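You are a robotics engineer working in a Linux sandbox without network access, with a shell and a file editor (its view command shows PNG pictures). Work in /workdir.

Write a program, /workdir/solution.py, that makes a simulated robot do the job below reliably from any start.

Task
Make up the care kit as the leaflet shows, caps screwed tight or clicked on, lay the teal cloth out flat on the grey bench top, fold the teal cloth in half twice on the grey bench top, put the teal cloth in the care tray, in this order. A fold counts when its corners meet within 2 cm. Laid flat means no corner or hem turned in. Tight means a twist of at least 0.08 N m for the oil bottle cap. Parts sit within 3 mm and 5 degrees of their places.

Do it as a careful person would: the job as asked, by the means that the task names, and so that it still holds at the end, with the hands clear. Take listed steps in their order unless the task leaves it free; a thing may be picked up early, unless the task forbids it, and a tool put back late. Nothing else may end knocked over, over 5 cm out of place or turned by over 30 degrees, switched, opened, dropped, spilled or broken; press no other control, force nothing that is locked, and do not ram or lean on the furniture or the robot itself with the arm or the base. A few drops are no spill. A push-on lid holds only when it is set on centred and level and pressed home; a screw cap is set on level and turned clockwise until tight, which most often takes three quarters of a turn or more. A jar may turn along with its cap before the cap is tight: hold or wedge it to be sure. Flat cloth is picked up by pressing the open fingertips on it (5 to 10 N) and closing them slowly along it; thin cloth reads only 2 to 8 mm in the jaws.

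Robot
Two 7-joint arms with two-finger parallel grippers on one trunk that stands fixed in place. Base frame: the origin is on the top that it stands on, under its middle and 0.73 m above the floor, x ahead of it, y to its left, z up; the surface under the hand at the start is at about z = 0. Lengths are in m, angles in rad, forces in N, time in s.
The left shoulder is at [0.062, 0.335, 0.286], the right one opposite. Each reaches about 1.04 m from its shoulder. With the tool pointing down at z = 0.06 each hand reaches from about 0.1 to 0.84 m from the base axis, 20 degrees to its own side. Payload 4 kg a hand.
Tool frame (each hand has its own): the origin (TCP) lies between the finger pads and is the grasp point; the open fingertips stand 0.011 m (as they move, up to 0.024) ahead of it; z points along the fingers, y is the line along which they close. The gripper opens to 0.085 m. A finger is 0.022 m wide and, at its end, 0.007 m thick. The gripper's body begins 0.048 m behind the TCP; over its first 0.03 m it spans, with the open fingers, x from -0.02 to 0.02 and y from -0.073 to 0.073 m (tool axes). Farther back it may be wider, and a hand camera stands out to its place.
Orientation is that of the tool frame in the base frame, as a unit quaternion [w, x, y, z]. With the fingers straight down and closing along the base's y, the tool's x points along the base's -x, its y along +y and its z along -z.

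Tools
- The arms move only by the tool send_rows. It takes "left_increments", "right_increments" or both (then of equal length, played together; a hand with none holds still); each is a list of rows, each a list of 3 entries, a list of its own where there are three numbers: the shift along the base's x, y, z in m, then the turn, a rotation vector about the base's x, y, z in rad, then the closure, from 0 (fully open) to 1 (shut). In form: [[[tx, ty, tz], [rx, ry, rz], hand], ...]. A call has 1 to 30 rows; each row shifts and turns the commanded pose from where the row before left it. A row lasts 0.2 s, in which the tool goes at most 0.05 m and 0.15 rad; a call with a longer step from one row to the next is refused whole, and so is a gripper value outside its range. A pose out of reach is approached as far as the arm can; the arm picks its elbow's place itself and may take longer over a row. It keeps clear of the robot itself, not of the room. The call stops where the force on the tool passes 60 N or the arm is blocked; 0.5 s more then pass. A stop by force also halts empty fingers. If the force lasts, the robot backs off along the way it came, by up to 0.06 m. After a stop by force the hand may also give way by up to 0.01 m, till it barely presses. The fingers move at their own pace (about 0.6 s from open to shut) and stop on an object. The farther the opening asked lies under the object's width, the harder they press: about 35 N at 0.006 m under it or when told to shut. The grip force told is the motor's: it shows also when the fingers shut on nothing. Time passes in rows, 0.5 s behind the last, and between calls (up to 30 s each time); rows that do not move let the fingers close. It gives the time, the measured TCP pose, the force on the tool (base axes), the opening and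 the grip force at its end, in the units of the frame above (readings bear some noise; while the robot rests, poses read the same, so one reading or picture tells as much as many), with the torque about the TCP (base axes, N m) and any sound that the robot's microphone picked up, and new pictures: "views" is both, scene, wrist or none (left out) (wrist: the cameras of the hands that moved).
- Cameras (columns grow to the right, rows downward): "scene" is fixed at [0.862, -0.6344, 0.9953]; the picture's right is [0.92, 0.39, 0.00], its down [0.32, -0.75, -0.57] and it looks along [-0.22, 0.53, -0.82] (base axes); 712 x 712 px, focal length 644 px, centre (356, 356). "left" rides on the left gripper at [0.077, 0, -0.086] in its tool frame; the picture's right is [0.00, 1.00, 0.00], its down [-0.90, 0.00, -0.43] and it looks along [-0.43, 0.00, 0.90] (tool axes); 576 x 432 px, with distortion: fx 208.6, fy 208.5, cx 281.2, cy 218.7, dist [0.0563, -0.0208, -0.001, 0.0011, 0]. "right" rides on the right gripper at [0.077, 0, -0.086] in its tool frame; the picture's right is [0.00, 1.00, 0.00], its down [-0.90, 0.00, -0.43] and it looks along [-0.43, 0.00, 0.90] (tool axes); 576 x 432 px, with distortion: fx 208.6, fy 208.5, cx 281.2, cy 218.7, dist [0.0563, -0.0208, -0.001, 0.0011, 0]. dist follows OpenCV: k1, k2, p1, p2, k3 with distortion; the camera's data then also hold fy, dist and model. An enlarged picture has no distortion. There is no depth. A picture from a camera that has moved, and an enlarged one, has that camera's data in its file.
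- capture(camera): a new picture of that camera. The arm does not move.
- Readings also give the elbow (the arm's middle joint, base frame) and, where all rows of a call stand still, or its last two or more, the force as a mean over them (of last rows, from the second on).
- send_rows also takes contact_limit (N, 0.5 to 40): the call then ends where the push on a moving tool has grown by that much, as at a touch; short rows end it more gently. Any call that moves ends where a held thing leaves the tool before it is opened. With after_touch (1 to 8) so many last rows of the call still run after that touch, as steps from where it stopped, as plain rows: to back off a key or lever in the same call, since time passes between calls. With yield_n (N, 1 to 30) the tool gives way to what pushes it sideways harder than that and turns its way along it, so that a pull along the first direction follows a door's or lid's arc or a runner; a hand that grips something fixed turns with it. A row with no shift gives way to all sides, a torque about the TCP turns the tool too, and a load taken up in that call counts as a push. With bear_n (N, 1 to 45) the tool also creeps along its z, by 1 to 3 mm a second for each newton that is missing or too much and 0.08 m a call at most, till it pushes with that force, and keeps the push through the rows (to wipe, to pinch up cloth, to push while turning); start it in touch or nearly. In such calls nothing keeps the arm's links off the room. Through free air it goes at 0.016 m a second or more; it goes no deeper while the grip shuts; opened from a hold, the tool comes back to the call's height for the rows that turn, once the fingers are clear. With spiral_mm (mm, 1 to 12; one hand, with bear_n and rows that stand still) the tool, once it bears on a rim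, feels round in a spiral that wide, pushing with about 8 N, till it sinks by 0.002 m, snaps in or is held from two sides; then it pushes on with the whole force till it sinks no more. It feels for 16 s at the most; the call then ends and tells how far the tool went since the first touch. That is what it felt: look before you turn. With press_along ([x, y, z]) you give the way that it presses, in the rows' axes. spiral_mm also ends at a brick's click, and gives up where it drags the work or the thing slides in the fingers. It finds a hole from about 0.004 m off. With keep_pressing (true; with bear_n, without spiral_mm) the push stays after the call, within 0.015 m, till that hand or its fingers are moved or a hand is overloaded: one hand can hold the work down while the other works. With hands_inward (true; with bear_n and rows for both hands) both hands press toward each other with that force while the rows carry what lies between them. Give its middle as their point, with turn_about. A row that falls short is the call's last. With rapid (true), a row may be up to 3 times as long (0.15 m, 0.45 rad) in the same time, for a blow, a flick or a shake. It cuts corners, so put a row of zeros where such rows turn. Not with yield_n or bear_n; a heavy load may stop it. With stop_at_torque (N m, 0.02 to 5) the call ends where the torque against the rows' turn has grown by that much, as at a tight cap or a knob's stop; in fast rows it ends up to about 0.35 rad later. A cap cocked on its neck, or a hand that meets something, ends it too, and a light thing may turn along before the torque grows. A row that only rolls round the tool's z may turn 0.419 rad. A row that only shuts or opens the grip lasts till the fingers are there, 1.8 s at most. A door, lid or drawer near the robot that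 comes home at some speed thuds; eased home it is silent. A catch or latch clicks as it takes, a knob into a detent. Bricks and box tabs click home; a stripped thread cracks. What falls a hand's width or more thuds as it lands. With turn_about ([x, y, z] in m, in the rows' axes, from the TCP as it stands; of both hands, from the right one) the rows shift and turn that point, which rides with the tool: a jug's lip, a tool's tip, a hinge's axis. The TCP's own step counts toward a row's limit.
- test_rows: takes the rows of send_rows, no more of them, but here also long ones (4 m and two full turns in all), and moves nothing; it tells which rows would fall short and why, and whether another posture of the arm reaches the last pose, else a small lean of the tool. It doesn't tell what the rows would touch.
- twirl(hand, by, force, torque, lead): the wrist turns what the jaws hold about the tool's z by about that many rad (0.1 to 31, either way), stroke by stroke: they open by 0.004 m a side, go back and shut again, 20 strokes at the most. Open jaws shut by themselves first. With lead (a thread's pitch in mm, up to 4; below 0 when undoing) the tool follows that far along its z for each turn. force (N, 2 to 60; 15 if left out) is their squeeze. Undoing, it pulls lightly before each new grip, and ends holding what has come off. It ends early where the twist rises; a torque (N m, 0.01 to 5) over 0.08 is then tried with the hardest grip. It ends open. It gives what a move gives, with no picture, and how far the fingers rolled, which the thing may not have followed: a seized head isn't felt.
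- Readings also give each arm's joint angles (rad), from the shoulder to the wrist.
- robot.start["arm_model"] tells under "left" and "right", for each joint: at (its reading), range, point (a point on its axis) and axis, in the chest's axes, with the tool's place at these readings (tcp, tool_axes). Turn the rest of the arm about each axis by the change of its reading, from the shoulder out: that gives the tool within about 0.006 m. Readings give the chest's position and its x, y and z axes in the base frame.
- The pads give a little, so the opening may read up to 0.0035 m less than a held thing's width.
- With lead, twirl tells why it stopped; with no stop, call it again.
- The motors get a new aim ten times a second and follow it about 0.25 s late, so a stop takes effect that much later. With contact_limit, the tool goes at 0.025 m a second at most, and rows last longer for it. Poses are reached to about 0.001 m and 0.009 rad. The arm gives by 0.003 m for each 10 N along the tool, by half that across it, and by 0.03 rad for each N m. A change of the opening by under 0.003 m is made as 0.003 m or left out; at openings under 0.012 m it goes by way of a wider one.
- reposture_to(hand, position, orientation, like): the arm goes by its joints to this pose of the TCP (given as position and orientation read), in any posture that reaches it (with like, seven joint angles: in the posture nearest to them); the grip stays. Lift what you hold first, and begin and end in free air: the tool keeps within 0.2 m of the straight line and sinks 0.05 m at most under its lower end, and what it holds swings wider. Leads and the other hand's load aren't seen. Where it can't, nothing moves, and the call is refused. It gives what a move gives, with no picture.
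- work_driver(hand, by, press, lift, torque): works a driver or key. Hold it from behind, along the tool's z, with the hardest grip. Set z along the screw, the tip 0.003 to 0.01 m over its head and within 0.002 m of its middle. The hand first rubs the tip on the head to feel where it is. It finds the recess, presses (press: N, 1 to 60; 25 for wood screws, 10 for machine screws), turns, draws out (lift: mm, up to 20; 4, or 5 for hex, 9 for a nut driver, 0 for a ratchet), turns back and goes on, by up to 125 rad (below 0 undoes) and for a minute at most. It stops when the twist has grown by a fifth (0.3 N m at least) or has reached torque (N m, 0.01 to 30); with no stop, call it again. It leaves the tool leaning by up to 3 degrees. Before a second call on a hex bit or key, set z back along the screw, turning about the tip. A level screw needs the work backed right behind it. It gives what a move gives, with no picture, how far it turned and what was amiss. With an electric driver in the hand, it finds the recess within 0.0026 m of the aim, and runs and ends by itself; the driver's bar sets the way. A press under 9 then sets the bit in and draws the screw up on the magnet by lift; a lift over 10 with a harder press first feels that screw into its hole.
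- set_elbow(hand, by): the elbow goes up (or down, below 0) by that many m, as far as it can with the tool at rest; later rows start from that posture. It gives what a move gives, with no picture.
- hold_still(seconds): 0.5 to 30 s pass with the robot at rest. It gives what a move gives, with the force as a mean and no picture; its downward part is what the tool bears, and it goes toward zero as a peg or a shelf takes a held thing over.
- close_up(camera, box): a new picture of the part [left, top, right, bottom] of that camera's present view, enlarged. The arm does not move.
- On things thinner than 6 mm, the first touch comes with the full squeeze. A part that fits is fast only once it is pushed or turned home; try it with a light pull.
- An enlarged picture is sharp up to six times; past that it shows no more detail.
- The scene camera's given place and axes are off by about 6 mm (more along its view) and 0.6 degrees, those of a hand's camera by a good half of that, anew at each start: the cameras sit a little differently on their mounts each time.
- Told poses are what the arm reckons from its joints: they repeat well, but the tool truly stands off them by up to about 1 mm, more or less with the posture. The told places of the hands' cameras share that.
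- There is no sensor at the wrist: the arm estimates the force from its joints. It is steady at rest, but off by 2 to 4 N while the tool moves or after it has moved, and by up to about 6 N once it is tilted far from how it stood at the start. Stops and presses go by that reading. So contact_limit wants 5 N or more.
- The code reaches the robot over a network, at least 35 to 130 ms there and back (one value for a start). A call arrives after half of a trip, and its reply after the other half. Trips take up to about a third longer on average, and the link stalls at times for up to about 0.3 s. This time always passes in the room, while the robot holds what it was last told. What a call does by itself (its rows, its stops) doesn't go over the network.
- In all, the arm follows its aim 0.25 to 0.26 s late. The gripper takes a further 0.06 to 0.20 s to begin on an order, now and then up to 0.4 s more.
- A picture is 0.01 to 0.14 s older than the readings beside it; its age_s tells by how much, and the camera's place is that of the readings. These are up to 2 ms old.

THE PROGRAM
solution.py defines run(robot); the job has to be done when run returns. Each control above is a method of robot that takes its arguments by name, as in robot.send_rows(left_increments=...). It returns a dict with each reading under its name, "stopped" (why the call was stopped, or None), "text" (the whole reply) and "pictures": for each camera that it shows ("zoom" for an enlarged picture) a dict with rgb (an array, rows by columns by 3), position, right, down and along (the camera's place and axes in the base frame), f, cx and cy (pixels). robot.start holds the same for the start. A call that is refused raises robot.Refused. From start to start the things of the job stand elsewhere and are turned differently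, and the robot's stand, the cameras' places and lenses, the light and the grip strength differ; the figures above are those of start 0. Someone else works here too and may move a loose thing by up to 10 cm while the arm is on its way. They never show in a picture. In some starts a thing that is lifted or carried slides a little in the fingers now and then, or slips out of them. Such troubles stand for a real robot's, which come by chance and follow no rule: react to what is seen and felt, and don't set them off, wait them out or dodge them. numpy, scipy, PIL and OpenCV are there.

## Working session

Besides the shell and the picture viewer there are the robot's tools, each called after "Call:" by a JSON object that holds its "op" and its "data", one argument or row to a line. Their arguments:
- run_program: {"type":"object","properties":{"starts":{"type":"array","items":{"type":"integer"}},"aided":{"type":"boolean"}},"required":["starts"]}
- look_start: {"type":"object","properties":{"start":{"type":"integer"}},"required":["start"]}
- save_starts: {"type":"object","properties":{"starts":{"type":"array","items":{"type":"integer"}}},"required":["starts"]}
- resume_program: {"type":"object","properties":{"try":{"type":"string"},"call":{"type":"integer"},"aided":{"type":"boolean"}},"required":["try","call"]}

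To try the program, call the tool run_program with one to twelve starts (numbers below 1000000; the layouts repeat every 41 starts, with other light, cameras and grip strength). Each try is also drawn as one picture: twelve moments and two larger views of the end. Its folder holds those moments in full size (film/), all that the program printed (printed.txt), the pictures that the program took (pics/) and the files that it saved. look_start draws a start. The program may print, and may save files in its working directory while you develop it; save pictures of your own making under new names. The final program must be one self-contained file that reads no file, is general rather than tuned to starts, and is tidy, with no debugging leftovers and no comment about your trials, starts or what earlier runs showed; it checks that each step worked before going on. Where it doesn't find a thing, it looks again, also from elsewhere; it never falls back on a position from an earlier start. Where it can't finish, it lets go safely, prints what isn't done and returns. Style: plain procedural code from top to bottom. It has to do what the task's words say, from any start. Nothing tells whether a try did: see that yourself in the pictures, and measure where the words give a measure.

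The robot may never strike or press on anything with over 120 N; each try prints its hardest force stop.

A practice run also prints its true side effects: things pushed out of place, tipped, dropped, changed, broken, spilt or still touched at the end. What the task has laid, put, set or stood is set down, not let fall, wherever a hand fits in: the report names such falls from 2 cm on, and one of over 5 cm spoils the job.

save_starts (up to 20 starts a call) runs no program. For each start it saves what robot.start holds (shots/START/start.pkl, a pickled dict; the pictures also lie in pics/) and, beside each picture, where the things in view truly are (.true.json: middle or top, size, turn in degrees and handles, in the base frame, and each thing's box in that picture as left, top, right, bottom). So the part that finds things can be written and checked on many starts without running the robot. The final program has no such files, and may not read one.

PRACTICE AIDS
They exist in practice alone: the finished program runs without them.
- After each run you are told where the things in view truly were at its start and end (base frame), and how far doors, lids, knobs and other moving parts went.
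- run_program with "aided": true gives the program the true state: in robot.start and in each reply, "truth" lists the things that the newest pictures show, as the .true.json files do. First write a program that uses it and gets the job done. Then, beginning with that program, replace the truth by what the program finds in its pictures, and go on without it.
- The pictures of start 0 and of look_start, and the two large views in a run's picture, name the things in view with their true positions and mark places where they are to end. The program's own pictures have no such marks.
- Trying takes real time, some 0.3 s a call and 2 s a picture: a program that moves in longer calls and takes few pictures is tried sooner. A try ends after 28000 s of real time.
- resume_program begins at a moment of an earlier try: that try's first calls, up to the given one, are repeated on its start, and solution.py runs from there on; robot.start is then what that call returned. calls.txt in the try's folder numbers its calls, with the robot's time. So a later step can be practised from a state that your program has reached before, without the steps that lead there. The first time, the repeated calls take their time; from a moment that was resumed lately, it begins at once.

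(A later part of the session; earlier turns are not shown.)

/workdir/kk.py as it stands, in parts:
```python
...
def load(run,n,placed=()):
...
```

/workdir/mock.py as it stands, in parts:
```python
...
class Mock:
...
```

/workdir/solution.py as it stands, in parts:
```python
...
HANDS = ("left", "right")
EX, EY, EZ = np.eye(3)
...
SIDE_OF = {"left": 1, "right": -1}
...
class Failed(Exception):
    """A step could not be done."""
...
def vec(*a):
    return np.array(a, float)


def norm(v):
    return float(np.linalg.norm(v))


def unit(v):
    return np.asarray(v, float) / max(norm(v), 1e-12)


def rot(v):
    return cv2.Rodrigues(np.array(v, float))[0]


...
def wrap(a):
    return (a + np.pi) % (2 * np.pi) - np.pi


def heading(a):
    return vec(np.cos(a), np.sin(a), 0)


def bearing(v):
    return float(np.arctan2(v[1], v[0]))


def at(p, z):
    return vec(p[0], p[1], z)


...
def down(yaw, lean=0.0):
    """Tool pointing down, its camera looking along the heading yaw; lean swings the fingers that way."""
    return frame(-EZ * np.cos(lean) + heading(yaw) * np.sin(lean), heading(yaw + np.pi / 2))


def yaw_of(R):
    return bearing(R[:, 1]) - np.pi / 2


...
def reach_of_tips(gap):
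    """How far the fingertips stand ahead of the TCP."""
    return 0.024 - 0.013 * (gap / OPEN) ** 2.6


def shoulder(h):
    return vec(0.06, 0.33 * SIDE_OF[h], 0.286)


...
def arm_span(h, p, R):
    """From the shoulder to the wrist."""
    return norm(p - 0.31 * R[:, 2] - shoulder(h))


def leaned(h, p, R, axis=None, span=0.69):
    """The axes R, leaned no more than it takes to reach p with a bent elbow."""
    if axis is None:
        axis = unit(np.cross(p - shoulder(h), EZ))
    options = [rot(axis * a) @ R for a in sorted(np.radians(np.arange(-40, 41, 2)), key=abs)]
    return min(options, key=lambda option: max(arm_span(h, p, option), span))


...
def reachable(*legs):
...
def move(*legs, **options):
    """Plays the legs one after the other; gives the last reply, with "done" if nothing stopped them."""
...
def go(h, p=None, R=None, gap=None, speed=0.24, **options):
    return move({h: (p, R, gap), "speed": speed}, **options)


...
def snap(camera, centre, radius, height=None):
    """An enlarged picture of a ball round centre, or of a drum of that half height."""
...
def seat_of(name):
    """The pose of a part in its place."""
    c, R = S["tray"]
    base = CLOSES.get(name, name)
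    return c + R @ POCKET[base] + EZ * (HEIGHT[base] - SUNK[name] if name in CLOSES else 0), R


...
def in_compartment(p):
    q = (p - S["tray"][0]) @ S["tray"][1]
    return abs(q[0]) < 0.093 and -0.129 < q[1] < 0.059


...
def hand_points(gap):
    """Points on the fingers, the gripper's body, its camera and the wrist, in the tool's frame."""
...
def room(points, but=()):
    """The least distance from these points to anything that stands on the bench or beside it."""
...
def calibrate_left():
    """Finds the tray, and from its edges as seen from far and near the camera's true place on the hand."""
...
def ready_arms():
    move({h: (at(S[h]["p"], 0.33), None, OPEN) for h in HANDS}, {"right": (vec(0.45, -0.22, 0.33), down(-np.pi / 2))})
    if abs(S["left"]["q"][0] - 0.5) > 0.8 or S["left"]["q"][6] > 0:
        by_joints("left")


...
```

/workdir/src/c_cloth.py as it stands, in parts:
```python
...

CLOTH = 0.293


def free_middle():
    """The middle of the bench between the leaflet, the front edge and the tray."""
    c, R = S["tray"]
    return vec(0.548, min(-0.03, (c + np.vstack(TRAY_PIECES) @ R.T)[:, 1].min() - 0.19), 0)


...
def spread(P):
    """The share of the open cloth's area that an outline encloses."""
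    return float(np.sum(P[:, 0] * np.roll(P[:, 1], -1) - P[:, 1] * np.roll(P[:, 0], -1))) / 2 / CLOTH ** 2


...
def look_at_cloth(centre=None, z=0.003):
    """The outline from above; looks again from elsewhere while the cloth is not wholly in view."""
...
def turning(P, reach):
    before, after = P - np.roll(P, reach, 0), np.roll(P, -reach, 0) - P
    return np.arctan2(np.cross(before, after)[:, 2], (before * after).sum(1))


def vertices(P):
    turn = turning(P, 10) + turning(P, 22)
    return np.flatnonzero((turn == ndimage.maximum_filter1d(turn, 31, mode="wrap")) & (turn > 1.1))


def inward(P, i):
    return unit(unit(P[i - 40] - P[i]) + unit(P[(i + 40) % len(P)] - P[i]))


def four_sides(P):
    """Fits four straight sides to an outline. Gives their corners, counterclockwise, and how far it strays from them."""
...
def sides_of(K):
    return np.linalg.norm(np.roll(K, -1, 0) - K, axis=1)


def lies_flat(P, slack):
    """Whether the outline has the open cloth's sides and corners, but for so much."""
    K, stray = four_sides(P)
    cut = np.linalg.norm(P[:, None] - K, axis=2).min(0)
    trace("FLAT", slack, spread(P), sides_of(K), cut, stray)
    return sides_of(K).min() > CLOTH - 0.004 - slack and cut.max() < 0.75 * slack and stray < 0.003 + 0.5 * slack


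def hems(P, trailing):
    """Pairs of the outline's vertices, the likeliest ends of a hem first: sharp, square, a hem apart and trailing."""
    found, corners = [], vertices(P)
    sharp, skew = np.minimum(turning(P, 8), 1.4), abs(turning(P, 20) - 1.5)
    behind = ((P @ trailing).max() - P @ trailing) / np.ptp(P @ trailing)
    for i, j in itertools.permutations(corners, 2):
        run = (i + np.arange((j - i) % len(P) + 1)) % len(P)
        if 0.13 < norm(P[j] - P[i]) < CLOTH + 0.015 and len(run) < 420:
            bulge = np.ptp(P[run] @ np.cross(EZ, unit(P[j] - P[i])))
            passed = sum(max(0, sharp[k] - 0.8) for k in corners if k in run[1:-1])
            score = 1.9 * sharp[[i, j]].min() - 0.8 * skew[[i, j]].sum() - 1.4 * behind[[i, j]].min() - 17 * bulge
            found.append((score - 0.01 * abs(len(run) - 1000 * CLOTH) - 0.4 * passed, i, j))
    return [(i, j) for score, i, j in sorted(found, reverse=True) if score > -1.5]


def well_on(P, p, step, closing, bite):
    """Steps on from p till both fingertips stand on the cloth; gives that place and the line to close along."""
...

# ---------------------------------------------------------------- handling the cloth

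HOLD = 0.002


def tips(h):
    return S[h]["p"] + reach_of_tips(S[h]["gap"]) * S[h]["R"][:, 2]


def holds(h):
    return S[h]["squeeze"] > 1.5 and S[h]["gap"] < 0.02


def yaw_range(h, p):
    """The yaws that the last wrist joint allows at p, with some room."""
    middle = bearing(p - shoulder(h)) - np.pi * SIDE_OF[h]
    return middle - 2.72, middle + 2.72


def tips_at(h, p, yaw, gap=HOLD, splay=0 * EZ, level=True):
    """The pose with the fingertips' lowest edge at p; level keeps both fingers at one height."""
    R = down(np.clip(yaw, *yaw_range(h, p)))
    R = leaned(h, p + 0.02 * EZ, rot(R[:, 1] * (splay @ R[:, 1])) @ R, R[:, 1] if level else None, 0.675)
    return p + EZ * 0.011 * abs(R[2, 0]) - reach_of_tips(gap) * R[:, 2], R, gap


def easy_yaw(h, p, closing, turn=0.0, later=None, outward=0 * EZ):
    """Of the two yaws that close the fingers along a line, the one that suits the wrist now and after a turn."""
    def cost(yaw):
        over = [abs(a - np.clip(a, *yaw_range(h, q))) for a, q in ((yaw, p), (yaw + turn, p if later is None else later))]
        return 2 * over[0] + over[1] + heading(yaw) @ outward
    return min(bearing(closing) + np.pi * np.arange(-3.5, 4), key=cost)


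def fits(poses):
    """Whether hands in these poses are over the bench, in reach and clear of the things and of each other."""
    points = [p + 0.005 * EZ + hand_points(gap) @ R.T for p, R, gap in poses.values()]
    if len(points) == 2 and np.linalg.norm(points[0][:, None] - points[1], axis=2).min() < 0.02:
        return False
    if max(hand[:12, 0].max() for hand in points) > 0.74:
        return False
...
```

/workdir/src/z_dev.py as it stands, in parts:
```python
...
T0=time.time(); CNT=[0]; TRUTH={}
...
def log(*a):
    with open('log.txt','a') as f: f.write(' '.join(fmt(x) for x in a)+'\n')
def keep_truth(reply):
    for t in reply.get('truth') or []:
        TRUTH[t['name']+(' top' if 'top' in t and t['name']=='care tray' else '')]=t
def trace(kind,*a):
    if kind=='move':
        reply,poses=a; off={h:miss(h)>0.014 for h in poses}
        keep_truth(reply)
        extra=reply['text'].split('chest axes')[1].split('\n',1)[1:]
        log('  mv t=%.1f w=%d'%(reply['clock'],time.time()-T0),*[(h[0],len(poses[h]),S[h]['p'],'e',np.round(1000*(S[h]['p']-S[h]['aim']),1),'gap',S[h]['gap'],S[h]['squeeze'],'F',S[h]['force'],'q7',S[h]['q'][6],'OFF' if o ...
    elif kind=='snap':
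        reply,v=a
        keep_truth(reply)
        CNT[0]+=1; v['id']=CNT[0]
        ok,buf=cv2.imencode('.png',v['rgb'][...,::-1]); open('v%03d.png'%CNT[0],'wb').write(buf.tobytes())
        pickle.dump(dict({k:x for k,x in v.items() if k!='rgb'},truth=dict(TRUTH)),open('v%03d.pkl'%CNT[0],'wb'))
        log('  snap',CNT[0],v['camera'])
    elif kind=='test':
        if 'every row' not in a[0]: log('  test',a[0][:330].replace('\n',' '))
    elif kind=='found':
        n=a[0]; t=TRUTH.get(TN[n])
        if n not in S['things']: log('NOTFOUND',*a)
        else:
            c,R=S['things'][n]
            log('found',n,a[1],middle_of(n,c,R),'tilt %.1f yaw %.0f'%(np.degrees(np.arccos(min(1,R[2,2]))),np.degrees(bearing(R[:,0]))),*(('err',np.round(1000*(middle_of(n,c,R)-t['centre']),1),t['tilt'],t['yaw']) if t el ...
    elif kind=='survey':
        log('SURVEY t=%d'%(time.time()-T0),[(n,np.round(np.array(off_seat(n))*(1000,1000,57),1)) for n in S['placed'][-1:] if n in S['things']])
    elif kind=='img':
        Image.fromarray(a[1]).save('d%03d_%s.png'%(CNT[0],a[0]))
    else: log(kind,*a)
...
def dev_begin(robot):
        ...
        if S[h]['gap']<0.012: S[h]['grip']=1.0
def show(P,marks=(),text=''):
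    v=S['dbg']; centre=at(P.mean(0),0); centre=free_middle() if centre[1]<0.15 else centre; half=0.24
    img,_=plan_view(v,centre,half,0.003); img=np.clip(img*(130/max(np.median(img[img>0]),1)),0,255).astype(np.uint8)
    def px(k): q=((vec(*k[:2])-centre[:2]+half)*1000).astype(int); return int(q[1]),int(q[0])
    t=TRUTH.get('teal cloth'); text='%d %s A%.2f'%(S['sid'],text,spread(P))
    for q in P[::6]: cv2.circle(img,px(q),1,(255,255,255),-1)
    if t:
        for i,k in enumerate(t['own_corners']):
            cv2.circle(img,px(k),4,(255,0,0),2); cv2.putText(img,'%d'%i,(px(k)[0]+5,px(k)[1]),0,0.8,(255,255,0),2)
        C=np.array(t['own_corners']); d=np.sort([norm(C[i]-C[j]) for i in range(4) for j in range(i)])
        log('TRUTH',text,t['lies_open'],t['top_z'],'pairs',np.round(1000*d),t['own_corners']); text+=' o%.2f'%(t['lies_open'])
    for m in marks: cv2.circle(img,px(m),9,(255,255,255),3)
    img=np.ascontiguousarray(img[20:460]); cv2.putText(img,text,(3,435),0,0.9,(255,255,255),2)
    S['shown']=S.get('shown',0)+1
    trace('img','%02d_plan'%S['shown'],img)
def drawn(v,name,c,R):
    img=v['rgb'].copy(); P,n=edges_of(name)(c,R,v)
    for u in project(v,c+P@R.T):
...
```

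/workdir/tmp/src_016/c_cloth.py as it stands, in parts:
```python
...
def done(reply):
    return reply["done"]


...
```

```bash
cd /workdir && cp -r src tmp/src_026 && python3 - <<'E'
s=open('src/c_cloth.py').read()
head=s[:s.index('# ---------------------------------------------------------------- handling the cloth')]
head=head.replace('''    return [(i, j) for score, i, j in sorted(found, reverse=True) if score > -1.5]''','''    return [hem for hem in sorted(found, reverse=True) if hem[0] > -1.5]''')
head=head.replace('''"""Pairs of the outline's vertices, the likeliest ends of a hem first: sharp, square, a hem apart and trailing."""''','''"""Scored pairs of the outline's vertices, the likeliest ends of a hem first: sharp, square, a hem apart and trailing."""''')
head=head.replace('''CLOTH = 0.293
''','''CLOTH = 0.293
EDGE = 0.73
''')
head=head.replace('''def hems(P, trailing):''','''def lies_folded(P, length, width):
    """Whether the outline is a clean oblong of this size: a layer that lies askew would stick out of it."""
    K, stray = four_sides(P)
    over = np.sort(sides_of(K)) - (width, width, length, length)
    trace("FOLDED", spread(P), over, stray, np.linalg.norm(P[:, None] - K, axis=2).min(0))
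    return -0.014 < over.min() and over.max() < 0.013 and stray < 0.009


def hems(P, trailing):''')
body='''# ---------------------------------------------------------------- handling the cloth

def tips(h):
    return S[h]["p"] + reach_of_tips(S[h]["gap"]) * S[h]["R"][:, 2]


def holds(h):
    return 0.0006 < S[h]["gap"] < 0.02


def yaw_range(h, p):
    """The yaws that the last wrist joint allows at p, with some room."""
    middle = bearing(p - shoulder(h)) - np.pi * SIDE_OF[h]
    return middle - 2.72, middle + 2.72


def tips_at(h, p, yaw, gap=0.0, lean=0 * EZ, level=True):
    """The pose with the fingertips at p, leaned as asked and as the reach needs; level keeps the fingers at one height."""
    R = rot(lean) @ down(np.clip(yaw, *yaw_range(h, p)))
    R = leaned(h, p + 0.02 * EZ, R, R[:, 1] if level else None, 0.675)
    return p + EZ * 0.011 * abs(R[2, 0]) - reach_of_tips(gap) * R[:, 2], R, gap


def easy_yaw(h, p, closing, turn=0.0, later=None, outward=0 * EZ):
    """Of the two yaws that close the fingers along a line, the one that suits the wrist now and after a turn."""
    def cost(yaw):
        over = [abs(a - np.clip(a, *yaw_range(h, q))) for a, q in ((yaw, p), (yaw + turn, p if later is None else later))]
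        return 2 * over[0] + over[1] + heading(yaw) @ outward
    return min(bearing(closing) + np.pi * np.arange(-3.5, 4), key=cost)


def making_way(h, out, yaw, splay=0.0):
    """A lean round the closing line that splays a hand from its fellow, and takes the nearer one out of the other arm's way."""
    across = heading(yaw + np.pi / 2)
    return across * ((np.cross(EZ, out) * splay - 0.3 * SIDE_OF[h] * EX * min(out[0], 0) ** 2) @ across)


def fits(poses):
    """Whether hands in these poses are over the bench, in reach and clear of the things and of each other."""
    points = [p + 0.005 * EZ + hand_points(gap) @ R.T for p, R, gap in poses.values()]
    if len(points) == 2 and np.linalg.norm(points[0][:, None] - points[1], axis=2).min() < 0.02:
        return False
    if max(hand[:12, 0].max() for hand in points) > EDGE + 0.01:
        return False
    return room(np.vstack(points), ["bench"]) > 0.006 and all(arm_span(h, p, R) < 0.695 for h, (p, R, _) in poses.items())


def arms_apart(poses):
    """How far, seen from above, either wrist keeps from the other arm."""
    wrists = {h: p - 0.31 * R[:, 2] for h, (p, R, _) in poses.items()}
    return min(np.linalg.norm((np.linspace(shoulder(h), wrists[h], 40) - wrists[other])[:, :2], axis=1).min()
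               for h, other in (HANDS, HANDS[::-1]))


def way_onto(poses):
    """Legs that turn the hands while they are high and well apart, and then set them down."""
    return [{h: (p + vec(0, 0.08 * SIDE_OF[h], 0.17), R, gap) for h, (p, R, gap) in poses.items()},
            {h: (p + 0.07 * EZ, R, gap) for h, (p, R, gap) in poses.items()}, poses]


def lift_off(hands):
    move({h: (S[h]["p"] + 0.08 * EZ,) for h in hands}, {h: (S[h]["p"] + vec(0, 0.05 * SIDE_OF[h], 0.19),) for h in hands})


def unpinch(slides, gap):
    """Opens the fingers while they press and slide, so that they smooth the pleats out, and lifts off."""
    move({**{h: () for h in slides}, "rows": 2},
         {**{h: (S[h]["p"] + slide, None, gap) for h, slide in slides.items()}, "rows": round(gap / 0.008), "ease": True},
         {"rows": 1}, bear_n=5)
    lift_off(slides)


def pinch(poses, slides, force=7):
    """Presses the open fingers on the cloth, shuts them slowly as the hands slide, and lets go unless each then holds."""
    if not done(move(*way_onto(poses))):
        return False
    bite = max(gap for _, _, gap in poses.values())
    steps = [{h: (p + slides[h] * (1 - gap / bite), None, gap) for h, (p, _, _) in poses.items()}
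             for gap in (*np.linspace(bite, 0.015, round(bite / 0.006 - 1.5)), 0)]
    move({"rows": 3}, *steps, {"rows": 2}, bear_n=force)
    pressed = {h: (S[h]["p"] + 0.002 * EZ,) for h in poses}
    move({h: (S[h]["p"] + 0.014 * EZ,) for h in poses}, {"rows": 1})
    trace("GAPS", [S[h]["gap"] for h in poses], [S[h]["force"] for h in poses], bite, force)
    if all(map(holds, poses)):
        return True
    move(pressed)
    unpinch({h: -slide for h, slide in slides.items()}, bite)
    return False


def laying(way, end, length, run_up=0.056):
    """A way to lay so much hanging cloth down, and the pinches' path for it as points and speeds."""
    steps = ((length + run_up, length + 0.026, 0.12), (length - 0.03 + run_up / 2, length - 0.029, 0.24),
             (0.045 + run_up / 7, 0.042, 0.18), (0.013, 0.012, 0.14) if length < 0.2 else (-0.002, 0.026, 0.14), (0, 0, 0.05))
    return way, [(end - back * way + z * EZ, speed) for back, z, speed in steps]


def scraping(y):
    """As laying, but the trailing hem is drawn over the bench's front edge, which turns its curled corners out."""
    steps = ((-0.08, 0.29, 0.15), (0.035, 0.29, 0.12), (0.035, 0.205, 0.12), (-0.11, 0.186, 0.2), (-0.175, 0.123, 0.2),
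             (-0.21, 0.045, 0.2), (-0.317, 0.03, 0.14), (-0.315, 0.004, 0.05))
    return -EX, [(vec(EDGE + x, y, z), speed) for x, z, speed in steps]


def grip_pose(stroke, h, p, turn=0.0, gap=0.0, level=True):
    yaw = stroke["yaws"][h] + turn
    lean = making_way(h, SIDE_OF[h] * heading(stroke["line"] + turn), yaw, stroke["splay"])
    return tips_at(h, p, yaw, gap, lean + stroke["tilt"] * np.cross(EZ, rot(EZ * turn) @ stroke["closings"][h]), level)


def abreast(stroke, middle, share=1.0, speed=0.18):
    """A leg that brings the two pinches either side of middle, with a share of the stroke's turn made."""
    turn, level = share * stroke["turn"], share == 0 or middle[2] < 0.04 and stroke["presses"]
    half = heading(stroke["line"] + turn) * stroke["span"] / 2
    return {"speed": speed, **{h: grip_pose(stroke, h, middle + side * half, turn, 0.0, level) for h, side in SIDE_OF.items()}}


def plan_stroke(holds_on, goals, bite, z=0.003, sided=False, presses=False, tilt=0.0):
    """Plans to pinch the cloth with both hands and lay it down elsewhere, the pinched edge leading.

    holds_on: choices of two grips, each a point and the line to close along, and of the side that is to lead.
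    goals: choices of the way to lay it, with the path. sided: the inner fingers stay put as the outer ones close.
    presses: the fingers are to press as they open again. tilt: the outer fingers stand lower, beside the cloth.
    """
    strokes = []
    for (grips, outer), order, (way, path) in itertools.product(holds_on, (1, -1), goals):
        ends, closings = zip(*grips[::order])
        line, span = np.pi / 2 + wrap(bearing(ends[0] - ends[1]) - np.pi / 2), norm(ends[0] - ends[1])
        outer = heading(line + np.pi / 2) * np.sign(outer @ heading(line + np.pi / 2))
        turn = wrap(bearing(way) - bearing(outer))
        if max(abs(line - np.pi / 2), abs(line + turn - np.pi / 2)) > 2.05:
            continue
        stroke = dict(line=line, turn=turn, way=way, path=path, bite=bite, presses=presses, tilt=tilt,
                      splay=0.09 * (span < 0.17), closings={}, yaws={}, poses={})
        for h, p, closing in zip(HANDS, ends, closings):
            out = SIDE_OF[h] * heading(line)
            later = path[-1][0] + rot(EZ * turn) @ out * span / 2
            stroke["closings"][h] = -closing if closing @ out < -0.3 else closing
            stroke["yaws"][h] = easy_yaw(h, p, closing, turn, later, out * (4 if stroke["splay"] else 0.1))
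            stroke["poses"][h] = grip_pose(stroke, h, p + z * EZ, gap=bite)
        gathered = sum(abs(closing @ heading(line)) for closing in closings) * bite / 2
        share = sided * min(1, max(span - 0.156, 0.002) / (gathered + 1e-6))
        stroke["slides"] = {h: -share * closing * bite / 2 for h, closing in stroke["closings"].items()}
        stroke.update(start=(sum(ends) + sum(stroke["slides"].values())) / 2, gathered=gathered,
                      span=max(span - gathered, min(span, 0.157)) - 0.004)
        lean, apart = max(np.arccos(-R[2, 2]) for _, R, _ in stroke["poses"].values()), arms_apart(stroke["poses"])
        if lean < 0.45 and apart > 0.095 and fits(stroke["poses"]):
            strokes.append((abs(turn) + 3 * lean + 0.5 * abs(line + turn - np.pi / 2) + 20 * max(0, 0.15 - apart), stroke))
    for cost, stroke in sorted(strokes, key=lambda s: s[0]):
        marks = [abreast(stroke, at(p, max(p[2], 0.055))) for p, _ in (stroke["path"][1], stroke["path"][-1])]
        if reachable(*way_onto(stroke["poses"]), abreast(stroke, at(stroke["start"], 0.15), 0), *marks):
            trace("STROKE", cost, np.degrees([stroke["line"], stroke["turn"], *stroke["yaws"].values()]).round(), stroke["span"], stroke["way"], len(stroke["path"]))
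            return stroke
    if strokes:
        trace("NOSTROKE", len(strokes))
    return None


def pull_taut(stroke, limit):
    """Draws the hands slowly apart, up to a span or till the cloth is taut, and leaves it just so."""
    for _ in range(4):
        span = norm(tips("left") - tips("right"))
        if span > limit - 0.004 or not all(map(holds, HANDS)):
            break
        before = S["right"]["force"][1] - S["left"]["force"][1]
        rows = int((limit - span) / 0.004) + 1
        move({**{h: (S[h]["p"] + side * EY * (limit - span) / 2,) for h, side in SIDE_OF.items()}, "rows": rows}, contact_limit=3.5)
        if S["right"]["force"][1] - S["left"]["force"][1] > max(before + 2, 3):
            span = norm(tips("left") - tips("right")) - 0.008
            break
    trace("SPAN", stroke["span"], limit, span, S["left"]["force"], S["right"]["force"])
    stroke["span"] = span


def put_down(stroke, back):
    """Ends a stroke that went wrong, where it began or where it was to end, with both hands empty."""
    trace("PUTDOWN", back)
    middle = (tips("left") + tips("right")) / 2
    if back or middle[2] < 0.17 and norm((middle - stroke["start"])[:2]) < 0.015:
        legs = [abreast(stroke, at(stroke["start"], z), 0) for z in (max(middle[2], 0.15 * back), 0.012)]
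    else:
        legs = [abreast(stroke, stroke["path"][-1][0] + 0.012 * EZ)]
    any(done(move(*legs)) for _ in range(3))
    move({h: (None, None, stroke["bite"]) for h in HANDS})
    lift_off(HANDS)


def lift_and_lay(stroke, limit=0.0, over=0.0):
    """Lifts what is pinched, widens it up to a limit and lays it along the stroke's path; tells whether that went through."""
    start, (first, speed), (end, _) = stroke["start"], stroke["path"][0], stroke["path"][-1]
    midway = at(end + 0.55 * (first - end), first[2] + over)
    legs = [abreast(stroke, at(start, z), 0, 0.15) for z in (0.03, min(midway[2], 0.15))]
    legs += [abreast(stroke, at(start + t * (midway - start), midway[2]), t) for t in (0.33, 0.67, 1)]
    if done(move(*legs)) and all(map(holds, HANDS)):
        if limit > stroke["span"]:
            pull_taut(stroke, limit)
        if done(move(abreast(stroke, first, 1, speed), {"rows": 3})) and all(map(holds, HANDS)):
            trace("stage", "hang", at(first, first[2] / 2), first[2] / 2 + 0.1)
            if done(move(*[abreast(stroke, p, 1, speed) for p, speed in stroke["path"][1:]])):
                S["trailing"] = -stroke["way"]
                trace("stage", "laid", end - 0.08 * stroke["way"], 0.2)
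                return True
    put_down(stroke, over > 0)
    return False


# ---------------------------------------------------------------- opening, folding and stowing the cloth

def smooth_out(P):
    """Presses on two corners at a time and draws them apart, as long as a side or a diagonal is short."""
    tried = []
    for _ in range(6):
        K = four_sides(P)[0]
        C = P[np.linalg.norm(P[:, None] - K, axis=2).argmin(0)]
        if not lies_flat(P, 0.036) or np.linalg.norm(C - K, axis=1).max() > 0.012:
            break
        pulls = [(CLOTH - norm(C[k] - C[k - 1]), k, k - 1) for k in range(4)]
        pulls += [((norm(K[k + 1] - K[k - 1]) - norm(K[k] - K[k + 2])) / 2, k, k + 2) for k in (0, 1)]
        for short, i, j in sorted(pulls, reverse=True):
            mark = np.r_[K[i] + K[j], abs(K[i] - K[j]), 0.3 * np.sign(np.prod((K[i] - K[j])[:2])) * (j - i == 2)]
            if short < 0.006:
                return P
            if sum(norm(mark - other) < 0.1 for other in tried) > (short > 0.012):
                continue
            tried.append(mark)
            poses, outs = smoothing_poses(*(C[k] + 0.02 * unit(K.mean(0) - K[k]) for k in (i, j)))
            trace("SMOOTH", short, i, j, bool(poses))
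            if poses and done(move(*way_onto(poses))):
                pull = min(short, 0.03) / 2 + 0.004 * (j - i != 2)
                move({"rows": 2}, {**{h: (S[h]["p"] + out * pull,) for h, out in outs.items()}, "speed": 0.025}, bear_n=5)
                lift_off(HANDS)
                P = look_at_cloth()
                show(P, [], "smoothed")
                break
        else:
            break
    return P


def smoothing_poses(a, b):
    """Shut fingers on two points, and for each hand the way out from the other."""
    for ends in sorted(((a, b), (b, a)), key=lambda ends: (ends[1] - ends[0]) @ vec(-0.3 * np.sign(a[1] + b[1]), 1, 0)):
        outs = {h: side * unit(ends[0] - ends[1]) for h, side in SIDE_OF.items()}
        yaws = {h: easy_yaw(h, p, outs[h]) for h, p in zip(HANDS, ends)}
        poses = {h: tips_at(h, p + 0.003 * EZ, yaws[h], 0.0, making_way(h, outs[h], yaws[h])) for h, p in zip(HANDS, ends)}
        if outs["left"][1] > -0.45 and arms_apart(poses) > 0.095 and fits(poses) and reachable(*way_onto(poses)):
            return poses, outs
    return None, None


def by_one_hand(P, attempt):
    """Hangs the cloth from one of the points that stick out farthest, and draws it out on the free bench."""
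    points = sorted(vertices(P), key=lambda k: -norm(P[k] - P.mean(0)) + 0.3 * P[k, 1] + 0.03 * np.sin(attempt * k))
    for k, h in itertools.product([*points, *range(0, len(P), 50)], HANDS[::-1]):
        p, closing = well_on(P, P[k], inward(P, k), inward(P, k), 0.052)
        poses = {h: tips_at(h, at(p, 0.003 + 0.008 * in_compartment(p)), easy_yaw(h, p, closing), 0.052)}
        if fits(poses):
            break
    else:
        raise Failed("there is no way to take the cloth")
    show(P, [p], "one")
    if h == "right":
        go("left", vec(0.4, 0.55, 0.33))
    if pinch(poses, {h: 0 * EZ}):
        middle, yaw = free_middle() - 0.02 * EX, yaw_of(S[h]["R"])
        yaw = easy_yaw(h, p, S[h]["R"][:, 1], outward=-9 * heading(yaw))
        first, last = (0.17, -0.24) if h == "right" else (-0.2, 0.12)
        move({h: (at(S[h]["p"], 0.25),), "speed": 0.18},
             {h: tips_at(h, middle + vec(0, first, 0.38), yaw, level=False), "speed": 0.18},
             {h: tips_at(h, middle + vec(0, last, 0.015), yaw, level=False), "speed": 0.18})
        go(h, gap=0.04)
        lift_off([h])
        S["trailing"] = -SIDE_OF[h] * EY


def by_the_ends(P, bite):
    """Grips on the far ends of a heap. One keeps well beside the corner there, so that the two flaps hang unequal."""
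    few = np.arange(0, len(P), 4)
    far = np.linalg.norm(P[few, None] - P[few], axis=2)
    i, j = sorted(few[list(np.unravel_index(np.argmax(far), far.shape))], key=lambda k: P[k] @ S["trailing"])
    tip = np.argmax(turning(P, 8) * (np.linalg.norm(P - P[j], axis=1) < 0.08))
    beside = np.argmax(np.linalg.norm(P - P[i], axis=1) * (np.linalg.norm(P - P[tip], axis=1) > 0.07))
    head = well_on(P, P[i], inward(P, i), -inward(P, i), bite)
    goals = [laying(way, free_middle() + 0.098 * way + vec(0, -0.04, 0.004), 0.262, 0.046) for way in (EX, -EX)]
    for k in (beside, j) if turning(P, 8)[tip] > 0.95 else (j,):
        along = unit(P[(k + 20) % len(P)] - P[k - 20])
        into = np.cross(EZ, along)
        for closing in (along, -into) if turning(P, 20)[k] < 0.8 else (-into, along):
            grips = [head, well_on(P, P[k] + 0.015 * into, into, closing, bite)]
            yield [(grips, side * np.cross(P[k] - P[i], EZ)) for side in (1, -1)], goals


def by_a_hem(P, bite, skip):
    """Grips on the ends of the likeliest hems, best closing along the hem and laid over the bench's edge."""
    middle, found, options = free_middle(), hems(P, S["trailing"])[:4], []
    goals = (scraping(middle[1]), 0), (laying(EX, middle + vec(0.133, 0, 0.004), 0.262), 0.4 if spread(P) > 0.7 else 0.1)
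    for rank, (score, i, j) in enumerate(found):
        u = unit(P[j] - P[i])
        w = np.cross(EZ, u)
        ends = [((well_on(P, P[k] + 0.015 * w, d, -d, bite), 0), (well_on(P, P[k] + 0.015 * d, w, -w, bite), 0.25))
                for k, d in ((i, u), (j, -u))]
        for choice in itertools.product(*ends, goals):
            (a, b, goal), costs = zip(*choice)
            options.append((sum(costs) - score + 9 * (rank < skip % len(found)), [([a, b], -w)], [goal]))
    return [option[1:] for option in sorted(options, key=lambda option: option[0])]


def open_cloth():
    """Lifts and lays the cloth by its likeliest hem till it lies flat; gives its outline then."""
    heaped, best, stale, misses = True, 0.0, 0, 0
    for attempt in range(28):
        P = look_at_cloth()
        if lies_flat(P, 0.036):
            show(P, [], "near")
            P = smooth_out(P)
            if lies_flat(P, 0.008 + 0.001 * min(stale, 3) + 0.001 * max(0, stale - 7)):
                return P
        area = spread(P)
        if not misses:
            best, stale = (area, 0) if area > best + 0.06 else (best, stale + 1)
        heaped = heaped and area < 0.45 or area < 0.25
        bite = 0.052 if heaped else 0.04 + 0.006 * min(misses, 2)
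        choices = by_the_ends(P, bite) if heaped else by_a_hem(P, bite, misses // 2)
        strokes = (plan_stroke(*choice, bite, sided=True, presses=True) for choice in choices)
        stroke = None if stale > 1 + 2 * (best > 0.7) and area < 0.68 or misses > 3 else next(filter(None, strokes), None)
        if not stroke:
            by_one_hand(P, attempt)
            heaped, best, stale, misses = True, 0.0, 0, 0
            continue
        show(P, [p for p, _, _ in stroke["poses"].values()], "ends" if heaped else "hem" if stroke["way"][0] > 0 else "scr")
        if not pinch(stroke["poses"], stroke["slides"]):
            misses += 1
            continue
        limit = CLOTH - 0.03 - 1.75 * stroke["gathered"] if area > 0.7 else 0.3
        stroke["span"] = max(min(0.155, stroke["span"]), min(stroke["span"], limit))
        if lift_and_lay(stroke, limit):
            unpinch({h: rot(EZ * stroke["turn"]) @ d * (bite / 2 + 0.006) for h, d in stroke["closings"].items()}, bite)
        heaped, misses = False, 0
    raise Failed("the cloth would not lie flat")


def fold(P, ways, bites, force):
    """Pinches an oblong at both ends of the line that halves its longer sides, and lays it down doubled."""
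    for bite in bites:
        K, holds_on = four_sides(P)[0], []
        for k in (0, 1):
            if sides_of(K)[k] > 0.8 * CLOTH:
                a, b = (K[k] + K[k + 1]) / 2, (K[k + 2] + K[k - 1]) / 2
                along = np.cross(EZ, unit(a - b))
                holds_on += [([(a - 0.018 * unit(a - b), along), (b + 0.018 * unit(a - b), along)], side * along) for side in (1, -1)]
        length = (CLOTH - bite) / 2 + 0.002
        goals = [laying(way, free_middle() + (length - 0.07) * way + vec(0, 0.03, 0.003 + 0.1 * bite), length) for way in ways]
        stroke = plan_stroke(holds_on, goals, bite, 0.004)
        if not stroke:
            return False
        show(P, [p for p, _, _ in stroke["poses"].values()], "fold %.3f" % bite)
        if pinch(stroke["poses"], stroke["slides"], force):
            trace("stage", "pinched", stroke["start"], 0.16)
            if not lift_and_lay(stroke):
                return False
            move({h: (None, None, 0.6 * bite) for h in HANDS},
                 {**{h: (S[h]["p"] + (0.8 * bite - 0.008) * stroke["way"] + 0.004 * EZ,) for h in HANDS}, "speed": 0.05})
            lift_off(HANDS)
            return True
        P = look_at_cloth()
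    return False


def stow(P):
    """Gathers all layers at the last fold, with the outer fingers beside it, and lays the cloth into the tray's compartment."""
    K, (c, R) = four_sides(P)[0], S["tray"]
    k = np.argmin((K + np.roll(K, 1, 0)) @ S["trailing"])
    along = unit(K[k] - K[k - 1])
    outer, bite, length = np.cross(along, EZ), 0.05, CLOTH / 2 - 0.036
    grips = [(p - 0.016 * outer, outer) for p in (K[k] - 0.02 * along, K[k - 1] + 0.02 * along)]
    goal = laying(-R[:, 1], c + R @ vec(0, 0.038 - length, 0.017), length + 0.012, 0.008)
    stroke = plan_stroke([(grips, outer)], [goal], bite, 0.005, sided=True, tilt=0.07)
    if not stroke:
        return False
    show(P, [p for p, _ in grips], "stow")
    if not pinch(stroke["poses"], stroke["slides"], 7):
        return False
    trace("stage", "pinched", stroke["start"], 0.12)
    if not lift_and_lay(stroke, over=0.02 + 0.085 * (R[1, 1] < -0.4)):
        return False
    move({**{h: (S[h]["p"] + 0.02 * stroke["way"], None, 0.044) for h in HANDS}, "rows": 4, "ease": True})
    lift_off(HANDS)
    return True
'''
open('src/c_cloth.py','w').write(head+body)
z=open('src/z_dev.py').read()
z=z.replace("""    elif kind=='img':""","""    elif kind=='stage':
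        snap('scene',a[1],a[2]); C=np.array(TRUTH['teal cloth']['own_corners']) if 'teal cloth' in TRUTH else None
        if C is not None: log('STAGE',a[0],CNT[0],np.round(1000*C).astype(int).tolist(),np.round(1000*np.sort([norm(C[i]-C[j]) for i in range(4) for j in range(i)])).astype(int).tolist())
    elif kind=='img':""")
z=z.replace("""        keep_truth(reply)
        extra=""","""        keep_truth(reply); S['clock']=reply['clock']
        extra=""")
z=z.replace("""def show(P,marks=(),text=''):
""","""class Enough(Exception): pass
def show(P,marks=(),text=''):
""")
z=z.replace("""    trace('img','%02d_plan'%S['shown'],img)
""","""    trace('img','%02d_plan'%S['shown'],img)
    if (S.get('clock',0)>S.get('until',1e9) or time.time()-T0>S.get('wall',1e9)) and text.split()[1] in ('ends','hem','scr','one'): raise Enough()
""")
open('src/z_dev.py','w').write(z)
E
cat > exp/c10.py <<'E'
def run(robot):
    dev_begin(robot); S['wall']=2400; S['trailing']=EY
    try:
        ready_arms(); calibrate_left()
        S['things']={n:seat_of(n) for n in NAMES}
        for round in range(6):
            P=open_cloth()
            if not fold(P,[heading(a+b) for a in (np.pi/2,-np.pi/2) for b in (0.1,-0.1)],(0.04,0.052),7): continue
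            P=look_at_cloth(); snap('left',P.mean(0),0.19,0.0)
            if not lies_folded(P,CLOTH,CLOTH/2): show(P,[],'bad1'); continue
            if not fold(P,[EX*np.sign(-S['tray'][1][:,1]@vec(1,0.3,0))],(0.07,0.084),10): continue
            P=look_at_cloth(); snap('left',P.mean(0),0.12,0.0)
            if not lies_folded(P,CLOTH/2,CLOTH/2): show(P,[],'bad2'); continue
            if not stow(P): continue
            P=look_at_cloth(S['tray'][0]-0.035*S['tray'][1][:,1],0.01); lies_folded(P,CLOTH/2,CLOTH/2); show(P,[],'end'); snap('left',P.mean(0),0.12,0.0)
            if time.time()-T0>1700: return
    except Enough: pass
    except Failed as e:
        log('FAILED',e); print('FAILED',e)
E
cat > mockc.py <<'E'
import sys,os,glob,numpy as np,time
from mock import *
src=open('/workdir/solution.py').read()
os.makedirs('tmp/mock',exist_ok=True); os.system('rm -f tmp/mock/*'); os.chdir('tmp/mock')
G={}; exec(compile(src,'solution.py','exec'),G)
S=G['S']; vec=G['vec']
pics=[f for f in sorted(glob.glob('/workdir/runs/026_start%s/v*.pkl'%sys.argv[2])) if pickle.load(open(f,'rb'))['camera']!='scene'][7:]
robot=Mock(9,pics); G['dev_begin'](robot)
S['tray']=(vec(0.54,0.29,0),G['rot'](vec(0,0,float(sys.argv[1]))))
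S['things']={n:G['seat_of'](n) for n in G['NAMES']}
S['left']['white']=np.array([120,120,120.]); S['trailing']=G['EY']
v=G['snap']('left',vec(.5,0,0),.3,0.0); G['set_white']([v]); robot.k=0
S['sid']=int(sys.argv[2])
t=time.time()
try: G['open_cloth']()
except G['Failed'] as e: print(e)
def rect(c,a,b,yaw):
    K=[c+G['rot'](vec(0,0,yaw))@vec(x*a/2,y*b/2,0) for x,y in((1,1),(-1,1),(-1,-1),(1,-1))]
    return np.vstack([np.linspace(p,q,int(np.linalg.norm(q-p)*1000),endpoint=False) for p,q in zip(K,K[1:]+K[:1])])
m=G['free_middle'](); EX,EY,EZ=np.eye(3); heading=G['heading']
P=rect(m,.283,.285,0.05); G['smooth_out'](P)
P=rect(m,.293,.293,0.05)
print(G['fold'](P,[heading(a+b) for a in (np.pi/2,-np.pi/2) for b in (0.1,-0.1)],(.04,.052),7))
P=rect(m+.03*EY,.293,.148,0.05)
way=EX*np.sign(-S['tray'][1][:,1]@vec(1,0.3,0))
print(G['fold'](P,[way],(.07,),10))
P=rect(m+.03*EY,.148,.148,0.05)
print(G['stow'](P)); print(time.time()-t)
E
./build.sh exp/c10.py; cat mock.py | head -50; python3 mockc.py 1.6 7; grep -v "^  " tmp/mock/log.txt | cut -c1-150 | grep -v FLAT| head -70
```

```text
1820 solution.py
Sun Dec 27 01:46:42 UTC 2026
import sys,os,pickle,glob,numpy as np,runpy
from scipy.spatial.transform import Rotation as Ro
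from tools import *
class Mock:
    class Refused(Exception): pass
    def __init__(s,n,pics):
        s.start=start(n); s.r={k:v for k,v in s.start.items() if k not in('pictures','arm_model')}; s.pics=pics; s.k=0; s.r['text']='chest axes\n'
    def send_rows(s,left_increments=None,right_increments=None,**o):
        for h,rows in (('left',left_increments),('right',right_increments)):
            if not rows: continue
            assert len(rows)<=30
            p=np.array(s.r[h+'_position']); w,x,y,z=s.r[h+'_orientation']; R=Ro.from_quat([x,y,z,w])
            for t,r,g in rows:
                assert np.linalg.norm(t)<=0.0501*(3 if o.get('rapid') else 1) and np.linalg.norm(r)<=0.1501*3,(t,r)
                p=p+t; R=Ro.from_rotvec(r)*R
            x,y,z,w=R.as_quat(); s.r[h+'_position']=p.tolist(); s.r[h+'_orientation']=[w,x,y,z]; s.r[h+'_finger_gap']=max(0.0019,0.085*(1-g)); s.r[h+'_grip_force']=10.0 if g>0.96 else 0.0
        s.r['clock']+=1; s.r['stopped']=None
        return dict(s.r)
    def capture(s,camera): return dict(s.r)
    def test_rows(s,**o): return {'text':'every row is in reach','stopped':None}
    def close_up(s,camera,box):
        f=s.pics[s.k%len(s.pics)]; s.k+=camera!='scene'; v=pickle.load(open(f,'rb'))
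        pic=dict(rgb=rd(f[:-3]+'png'),position=v['told_p'],right=v['told_R'][:,0],down=v['told_R'][:,1],along=v['told_R'][:,2],f=v['f'],cx=v['cx'],cy=v['cy'])
        return dict(s.r,pictures={'zoom':pic})
if __name__=='__main__':
    pics=[os.path.abspath(f) for f in sys.argv[1:]]
    os.makedirs('tmp/mock',exist_ok=True); os.system('rm -f tmp/mock/*'); os.chdir('tmp/mock')
    runpy.run_path('/workdir/solution.py')['run'](Mock(9,pics))
the cloth would not lie flat
True
True
True
11.946768045425415
STROKE 0.4659 [114.0, -24.0, -199.0, 218.0] 0.153 [1.0, 0.0, 0.0] 5
GAPS (0.0019 0.0019) ([0.0, 0.0, 0.0] [0.0, 0.0, 0.0]) 0.052 7
SPAN 0.153 0.3 0.3 [0.0, 0.0, 0.0] [0.0, 0.0, 0.0]
STROKE 0.2077 [79.0, 11.0, -191.0, 169.0] 0.1586 [-1.0, -0.0, -0.0] 8
GAPS (0.0019 0.0019) ([0.0, 0.0, 0.0] [0.0, 0.0, 0.0]) 0.04 7
SPAN 0.1586 0.3 0.3 [0.0, 0.0, 0.0] [0.0, 0.0, 0.0]
STROKE 2.5753 [-7.0, 97.0, -277.0, 83.0] 0.1792 [-1.0, -0.0, -0.0] 8
GAPS (0.0019 0.0019) ([0.0, 0.0, 0.0] [0.0, 0.0, 0.0]) 0.04 7
SPAN 0.1792 0.193 0.193 [0.0, 0.0, 0.0] [0.0, 0.0, 0.0]
STROKE 2.5305 [-4.0, 94.0, -274.0, 266.0] 0.189 [-1.0, -0.0, -0.0] 8
GAPS (0.0019 0.0019) ([0.0, 0.0, 0.0] [0.0, 0.0, 0.0]) 0.04 7
SPAN 0.189 0.193 0.189 [0.0, 0.0, 0.0] [0.0, 0.0, 0.0]
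STROKE 2.5713 [-7.0, 97.0, -277.0, 83.0] 0.1804 [-1.0, -0.0, -0.0] 8
GAPS (0.0019 0.0019) ([0.0, 0.0, 0.0] [0.0, 0.0, 0.0]) 0.04 7
SPAN 0.1804 0.193 0.193 [0.0, 0.0, 0.0] [0.0, 0.0, 0.0]
STROKE 2.5335 [-4.0, 94.0, -274.0, 266.0] 0.1891 [-1.0, -0.0, -0.0] 8
GAPS (0.0019 0.0019) ([0.0, 0.0, 0.0] [0.0, 0.0, 0.0]) 0.04 7
SPAN 0.1891 0.193 0.1891 [0.0, 0.0, 0.0] [0.0, 0.0, 0.0]
STROKE 0.1134 [90.0, 0.0, -180.0, 180.0] 0.1588 [1.0, 0.0, 0.0] 5
GAPS (0.0019 0.0019) ([0.0, 0.0, 0.0] [0.0, 0.0, 0.0]) 0.04 7
SPAN 0.1588 0.193 0.193 [0.0, 0.0, 0.0] [0.0, 0.0, 0.0]
STROKE 2.5382 [181.0, -91.0, -89.0, 271.0] 0.1721 [-1.0, -0.0, -0.0] 8
GAPS (0.0019 0.0019) ([0.0, 0.0, 0.0] [0.0, 0.0, 0.0]) 0.04 7
SPAN 0.1721 0.193 0.193 [0.0, 0.0, 0.0] [0.0, 0.0, 0.0]
SMOOTH 0.0219 3 2 True
SMOOTH 0.0179 3 2 True
SMOOTH 0.0418 2 1 True
STROKE 2.5568 [-6.0, 96.0, -276.0, 84.0] 0.1882 [-1.0, -0.0, -0.0] 8
GAPS (0.0019 0.0019) ([0.0, 0.0, 0.0] [0.0, 0.0, 0.0]) 0.04 7
SPAN 0.1882 0.193 0.193 [0.0, 0.0, 0.0] [0.0, 0.0, 0.0]
SMOOTH 0.0405 2 1 True
SMOOTH 0.0317 2 1 True
SMOOTH 0.0084 1 0 True
STROKE 2.5427 [-5.0, 95.0, -275.0, 85.0] 0.1865 [-1.0, -0.0, -0.0] 8
GAPS (0.0019 0.0019) ([0.0, 0.0, 0.0] [0.0, 0.0, 0.0]) 0.04 7
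SPAN 0.1865 0.193 0.193 [0.0, 0.0, 0.0] [0.0, 0.0, 0.0]
STROKE 2.4656 [0.0, 90.0, -270.0, 270.0] 0.1799 [-1.0, -0.0, -0.0] 8
GAPS (0.0019 0.0019) ([0.0, 0.0, 0.0] [0.0, 0.0, 0.0]) 0.04 7
SPAN 0.1799 0.193 0.193 [0.0, 0.0, 0.0] [0.0, 0.0, 0.0]
SMOOTH 0.0165 3 2 True
SMOOTH 0.0077 2 1 True
SMOOTH 0.0128 3 2 True
SMOOTH 0.0126 2 1 True
STROKE 2.4437 [1.0, 89.0, -269.0, 91.0] 0.1895 [-1.0, -0.0, -0.0] 8
GAPS (0.0019 0.0019) ([0.0, 0.0, 0.0] [0.0, 0.0, 0.0]) 0.04 7
SPAN 0.1895 0.193 0.1895 [0.0, 0.0, 0.0] [0.0, 0.0, 0.0]
STROKE 2.36 [174.0, -84.0, -96.0, 264.0] 0.1875 [-1.0, -0.0, -0.0] 8
GAPS (0.0019 0.0019) ([0.0, 0.0, 0.0] [0.0, 0.0, 0.0]) 0.04 7
SPAN 0.1875 0.3 0.3 [0.0, 0.0, 0.0] [0.0, 0.0, 0.0]
STROKE 2.3562 [174.0, -84.0, -96.0, 264.0] 0.1871 [-1.0, -0.0, -0.0] 8
GAPS (0.0019 0.0019) ([0.0, 0.0, 0.0] [0.0, 0.0, 0.0]) 0.04 7
SPAN 0.1871 0.3 0.3 [0.0, 0.0, 0.0] [0.0, 0.0, 0.0]
STROKE 2.8212 [5.0, 85.0, -176.0, 364.0] 0.0998 [1.0, 0.0, 0.0] 5
GAPS (0.0019 0.0019) ([0.0, 0.0, 0.0] [0.0, 0.0, 0.0]) 0.04 7
SPAN 0.0998 0.3 0.3 [0.0, 0.0, 0.0] [0.0, 0.0, 0.0]
GAPS (0.0019) ([0.0, 0.0, 0.0]) 0.052 7
GAPS (0.0019) ([0.0, 0.0, 0.0]) 0.052 7
GAPS (0.0019) ([0.0, 0.0, 0.0]) 0.052 7
STROKE 0.4659 [114.0, -24.0, -199.0, 218.0] 0.153 [1.0, 0.0, 0.0] 5
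GAPS (0.0019 0.0019) ([0.0, 0.0, 0.0] [0.0, 0.0, 0.0]) 0.052 7
SPAN 0.153 0.3 0.3 [0.0, 0.0, 0.0] [0.0, 0.0, 0.0]
STROKE 0.2077 [79.0, 11.0, -191.0, 169.0] 0.1586 [-1.0, -0.0, -0.0] 8
GAPS (0.0019 0.0019) ([0.0, 0.0, 0.0] [0.0, 0.0, 0.0]) 0.04 7
SPAN 0.1586 0.3 0.3 [0.0, 0.0, 0.0] [0.0, 0.0, 0.0]
STROKE 2.5753 [-7.0, 97.0, -277.0, 83.0] 0.1792 [-1.0, -0.0, -0.0] 8
GAPS (0.0019 0.0019) ([0.0, 0.0, 0.0] [0.0, 0.0, 0.0]) 0.04 7
SPAN 0.1792 0.193 0.193 [0.0, 0.0, 0.0] [0.0, 0.0, 0.0]
STROKE 2.5305 [-4.0, 94.0, -274.0, 266.0] 0.189 [-1.0, -0.0, -0.0] 8
GAPS (0.0019 0.0019) ([0.0, 0.0, 0.0] [0.0, 0.0, 0.0]) 0.04 7
SPAN 0.189 0.193 0.189 [0.0, 0.0, 0.0] [0.0, 0.0, 0.0]
```

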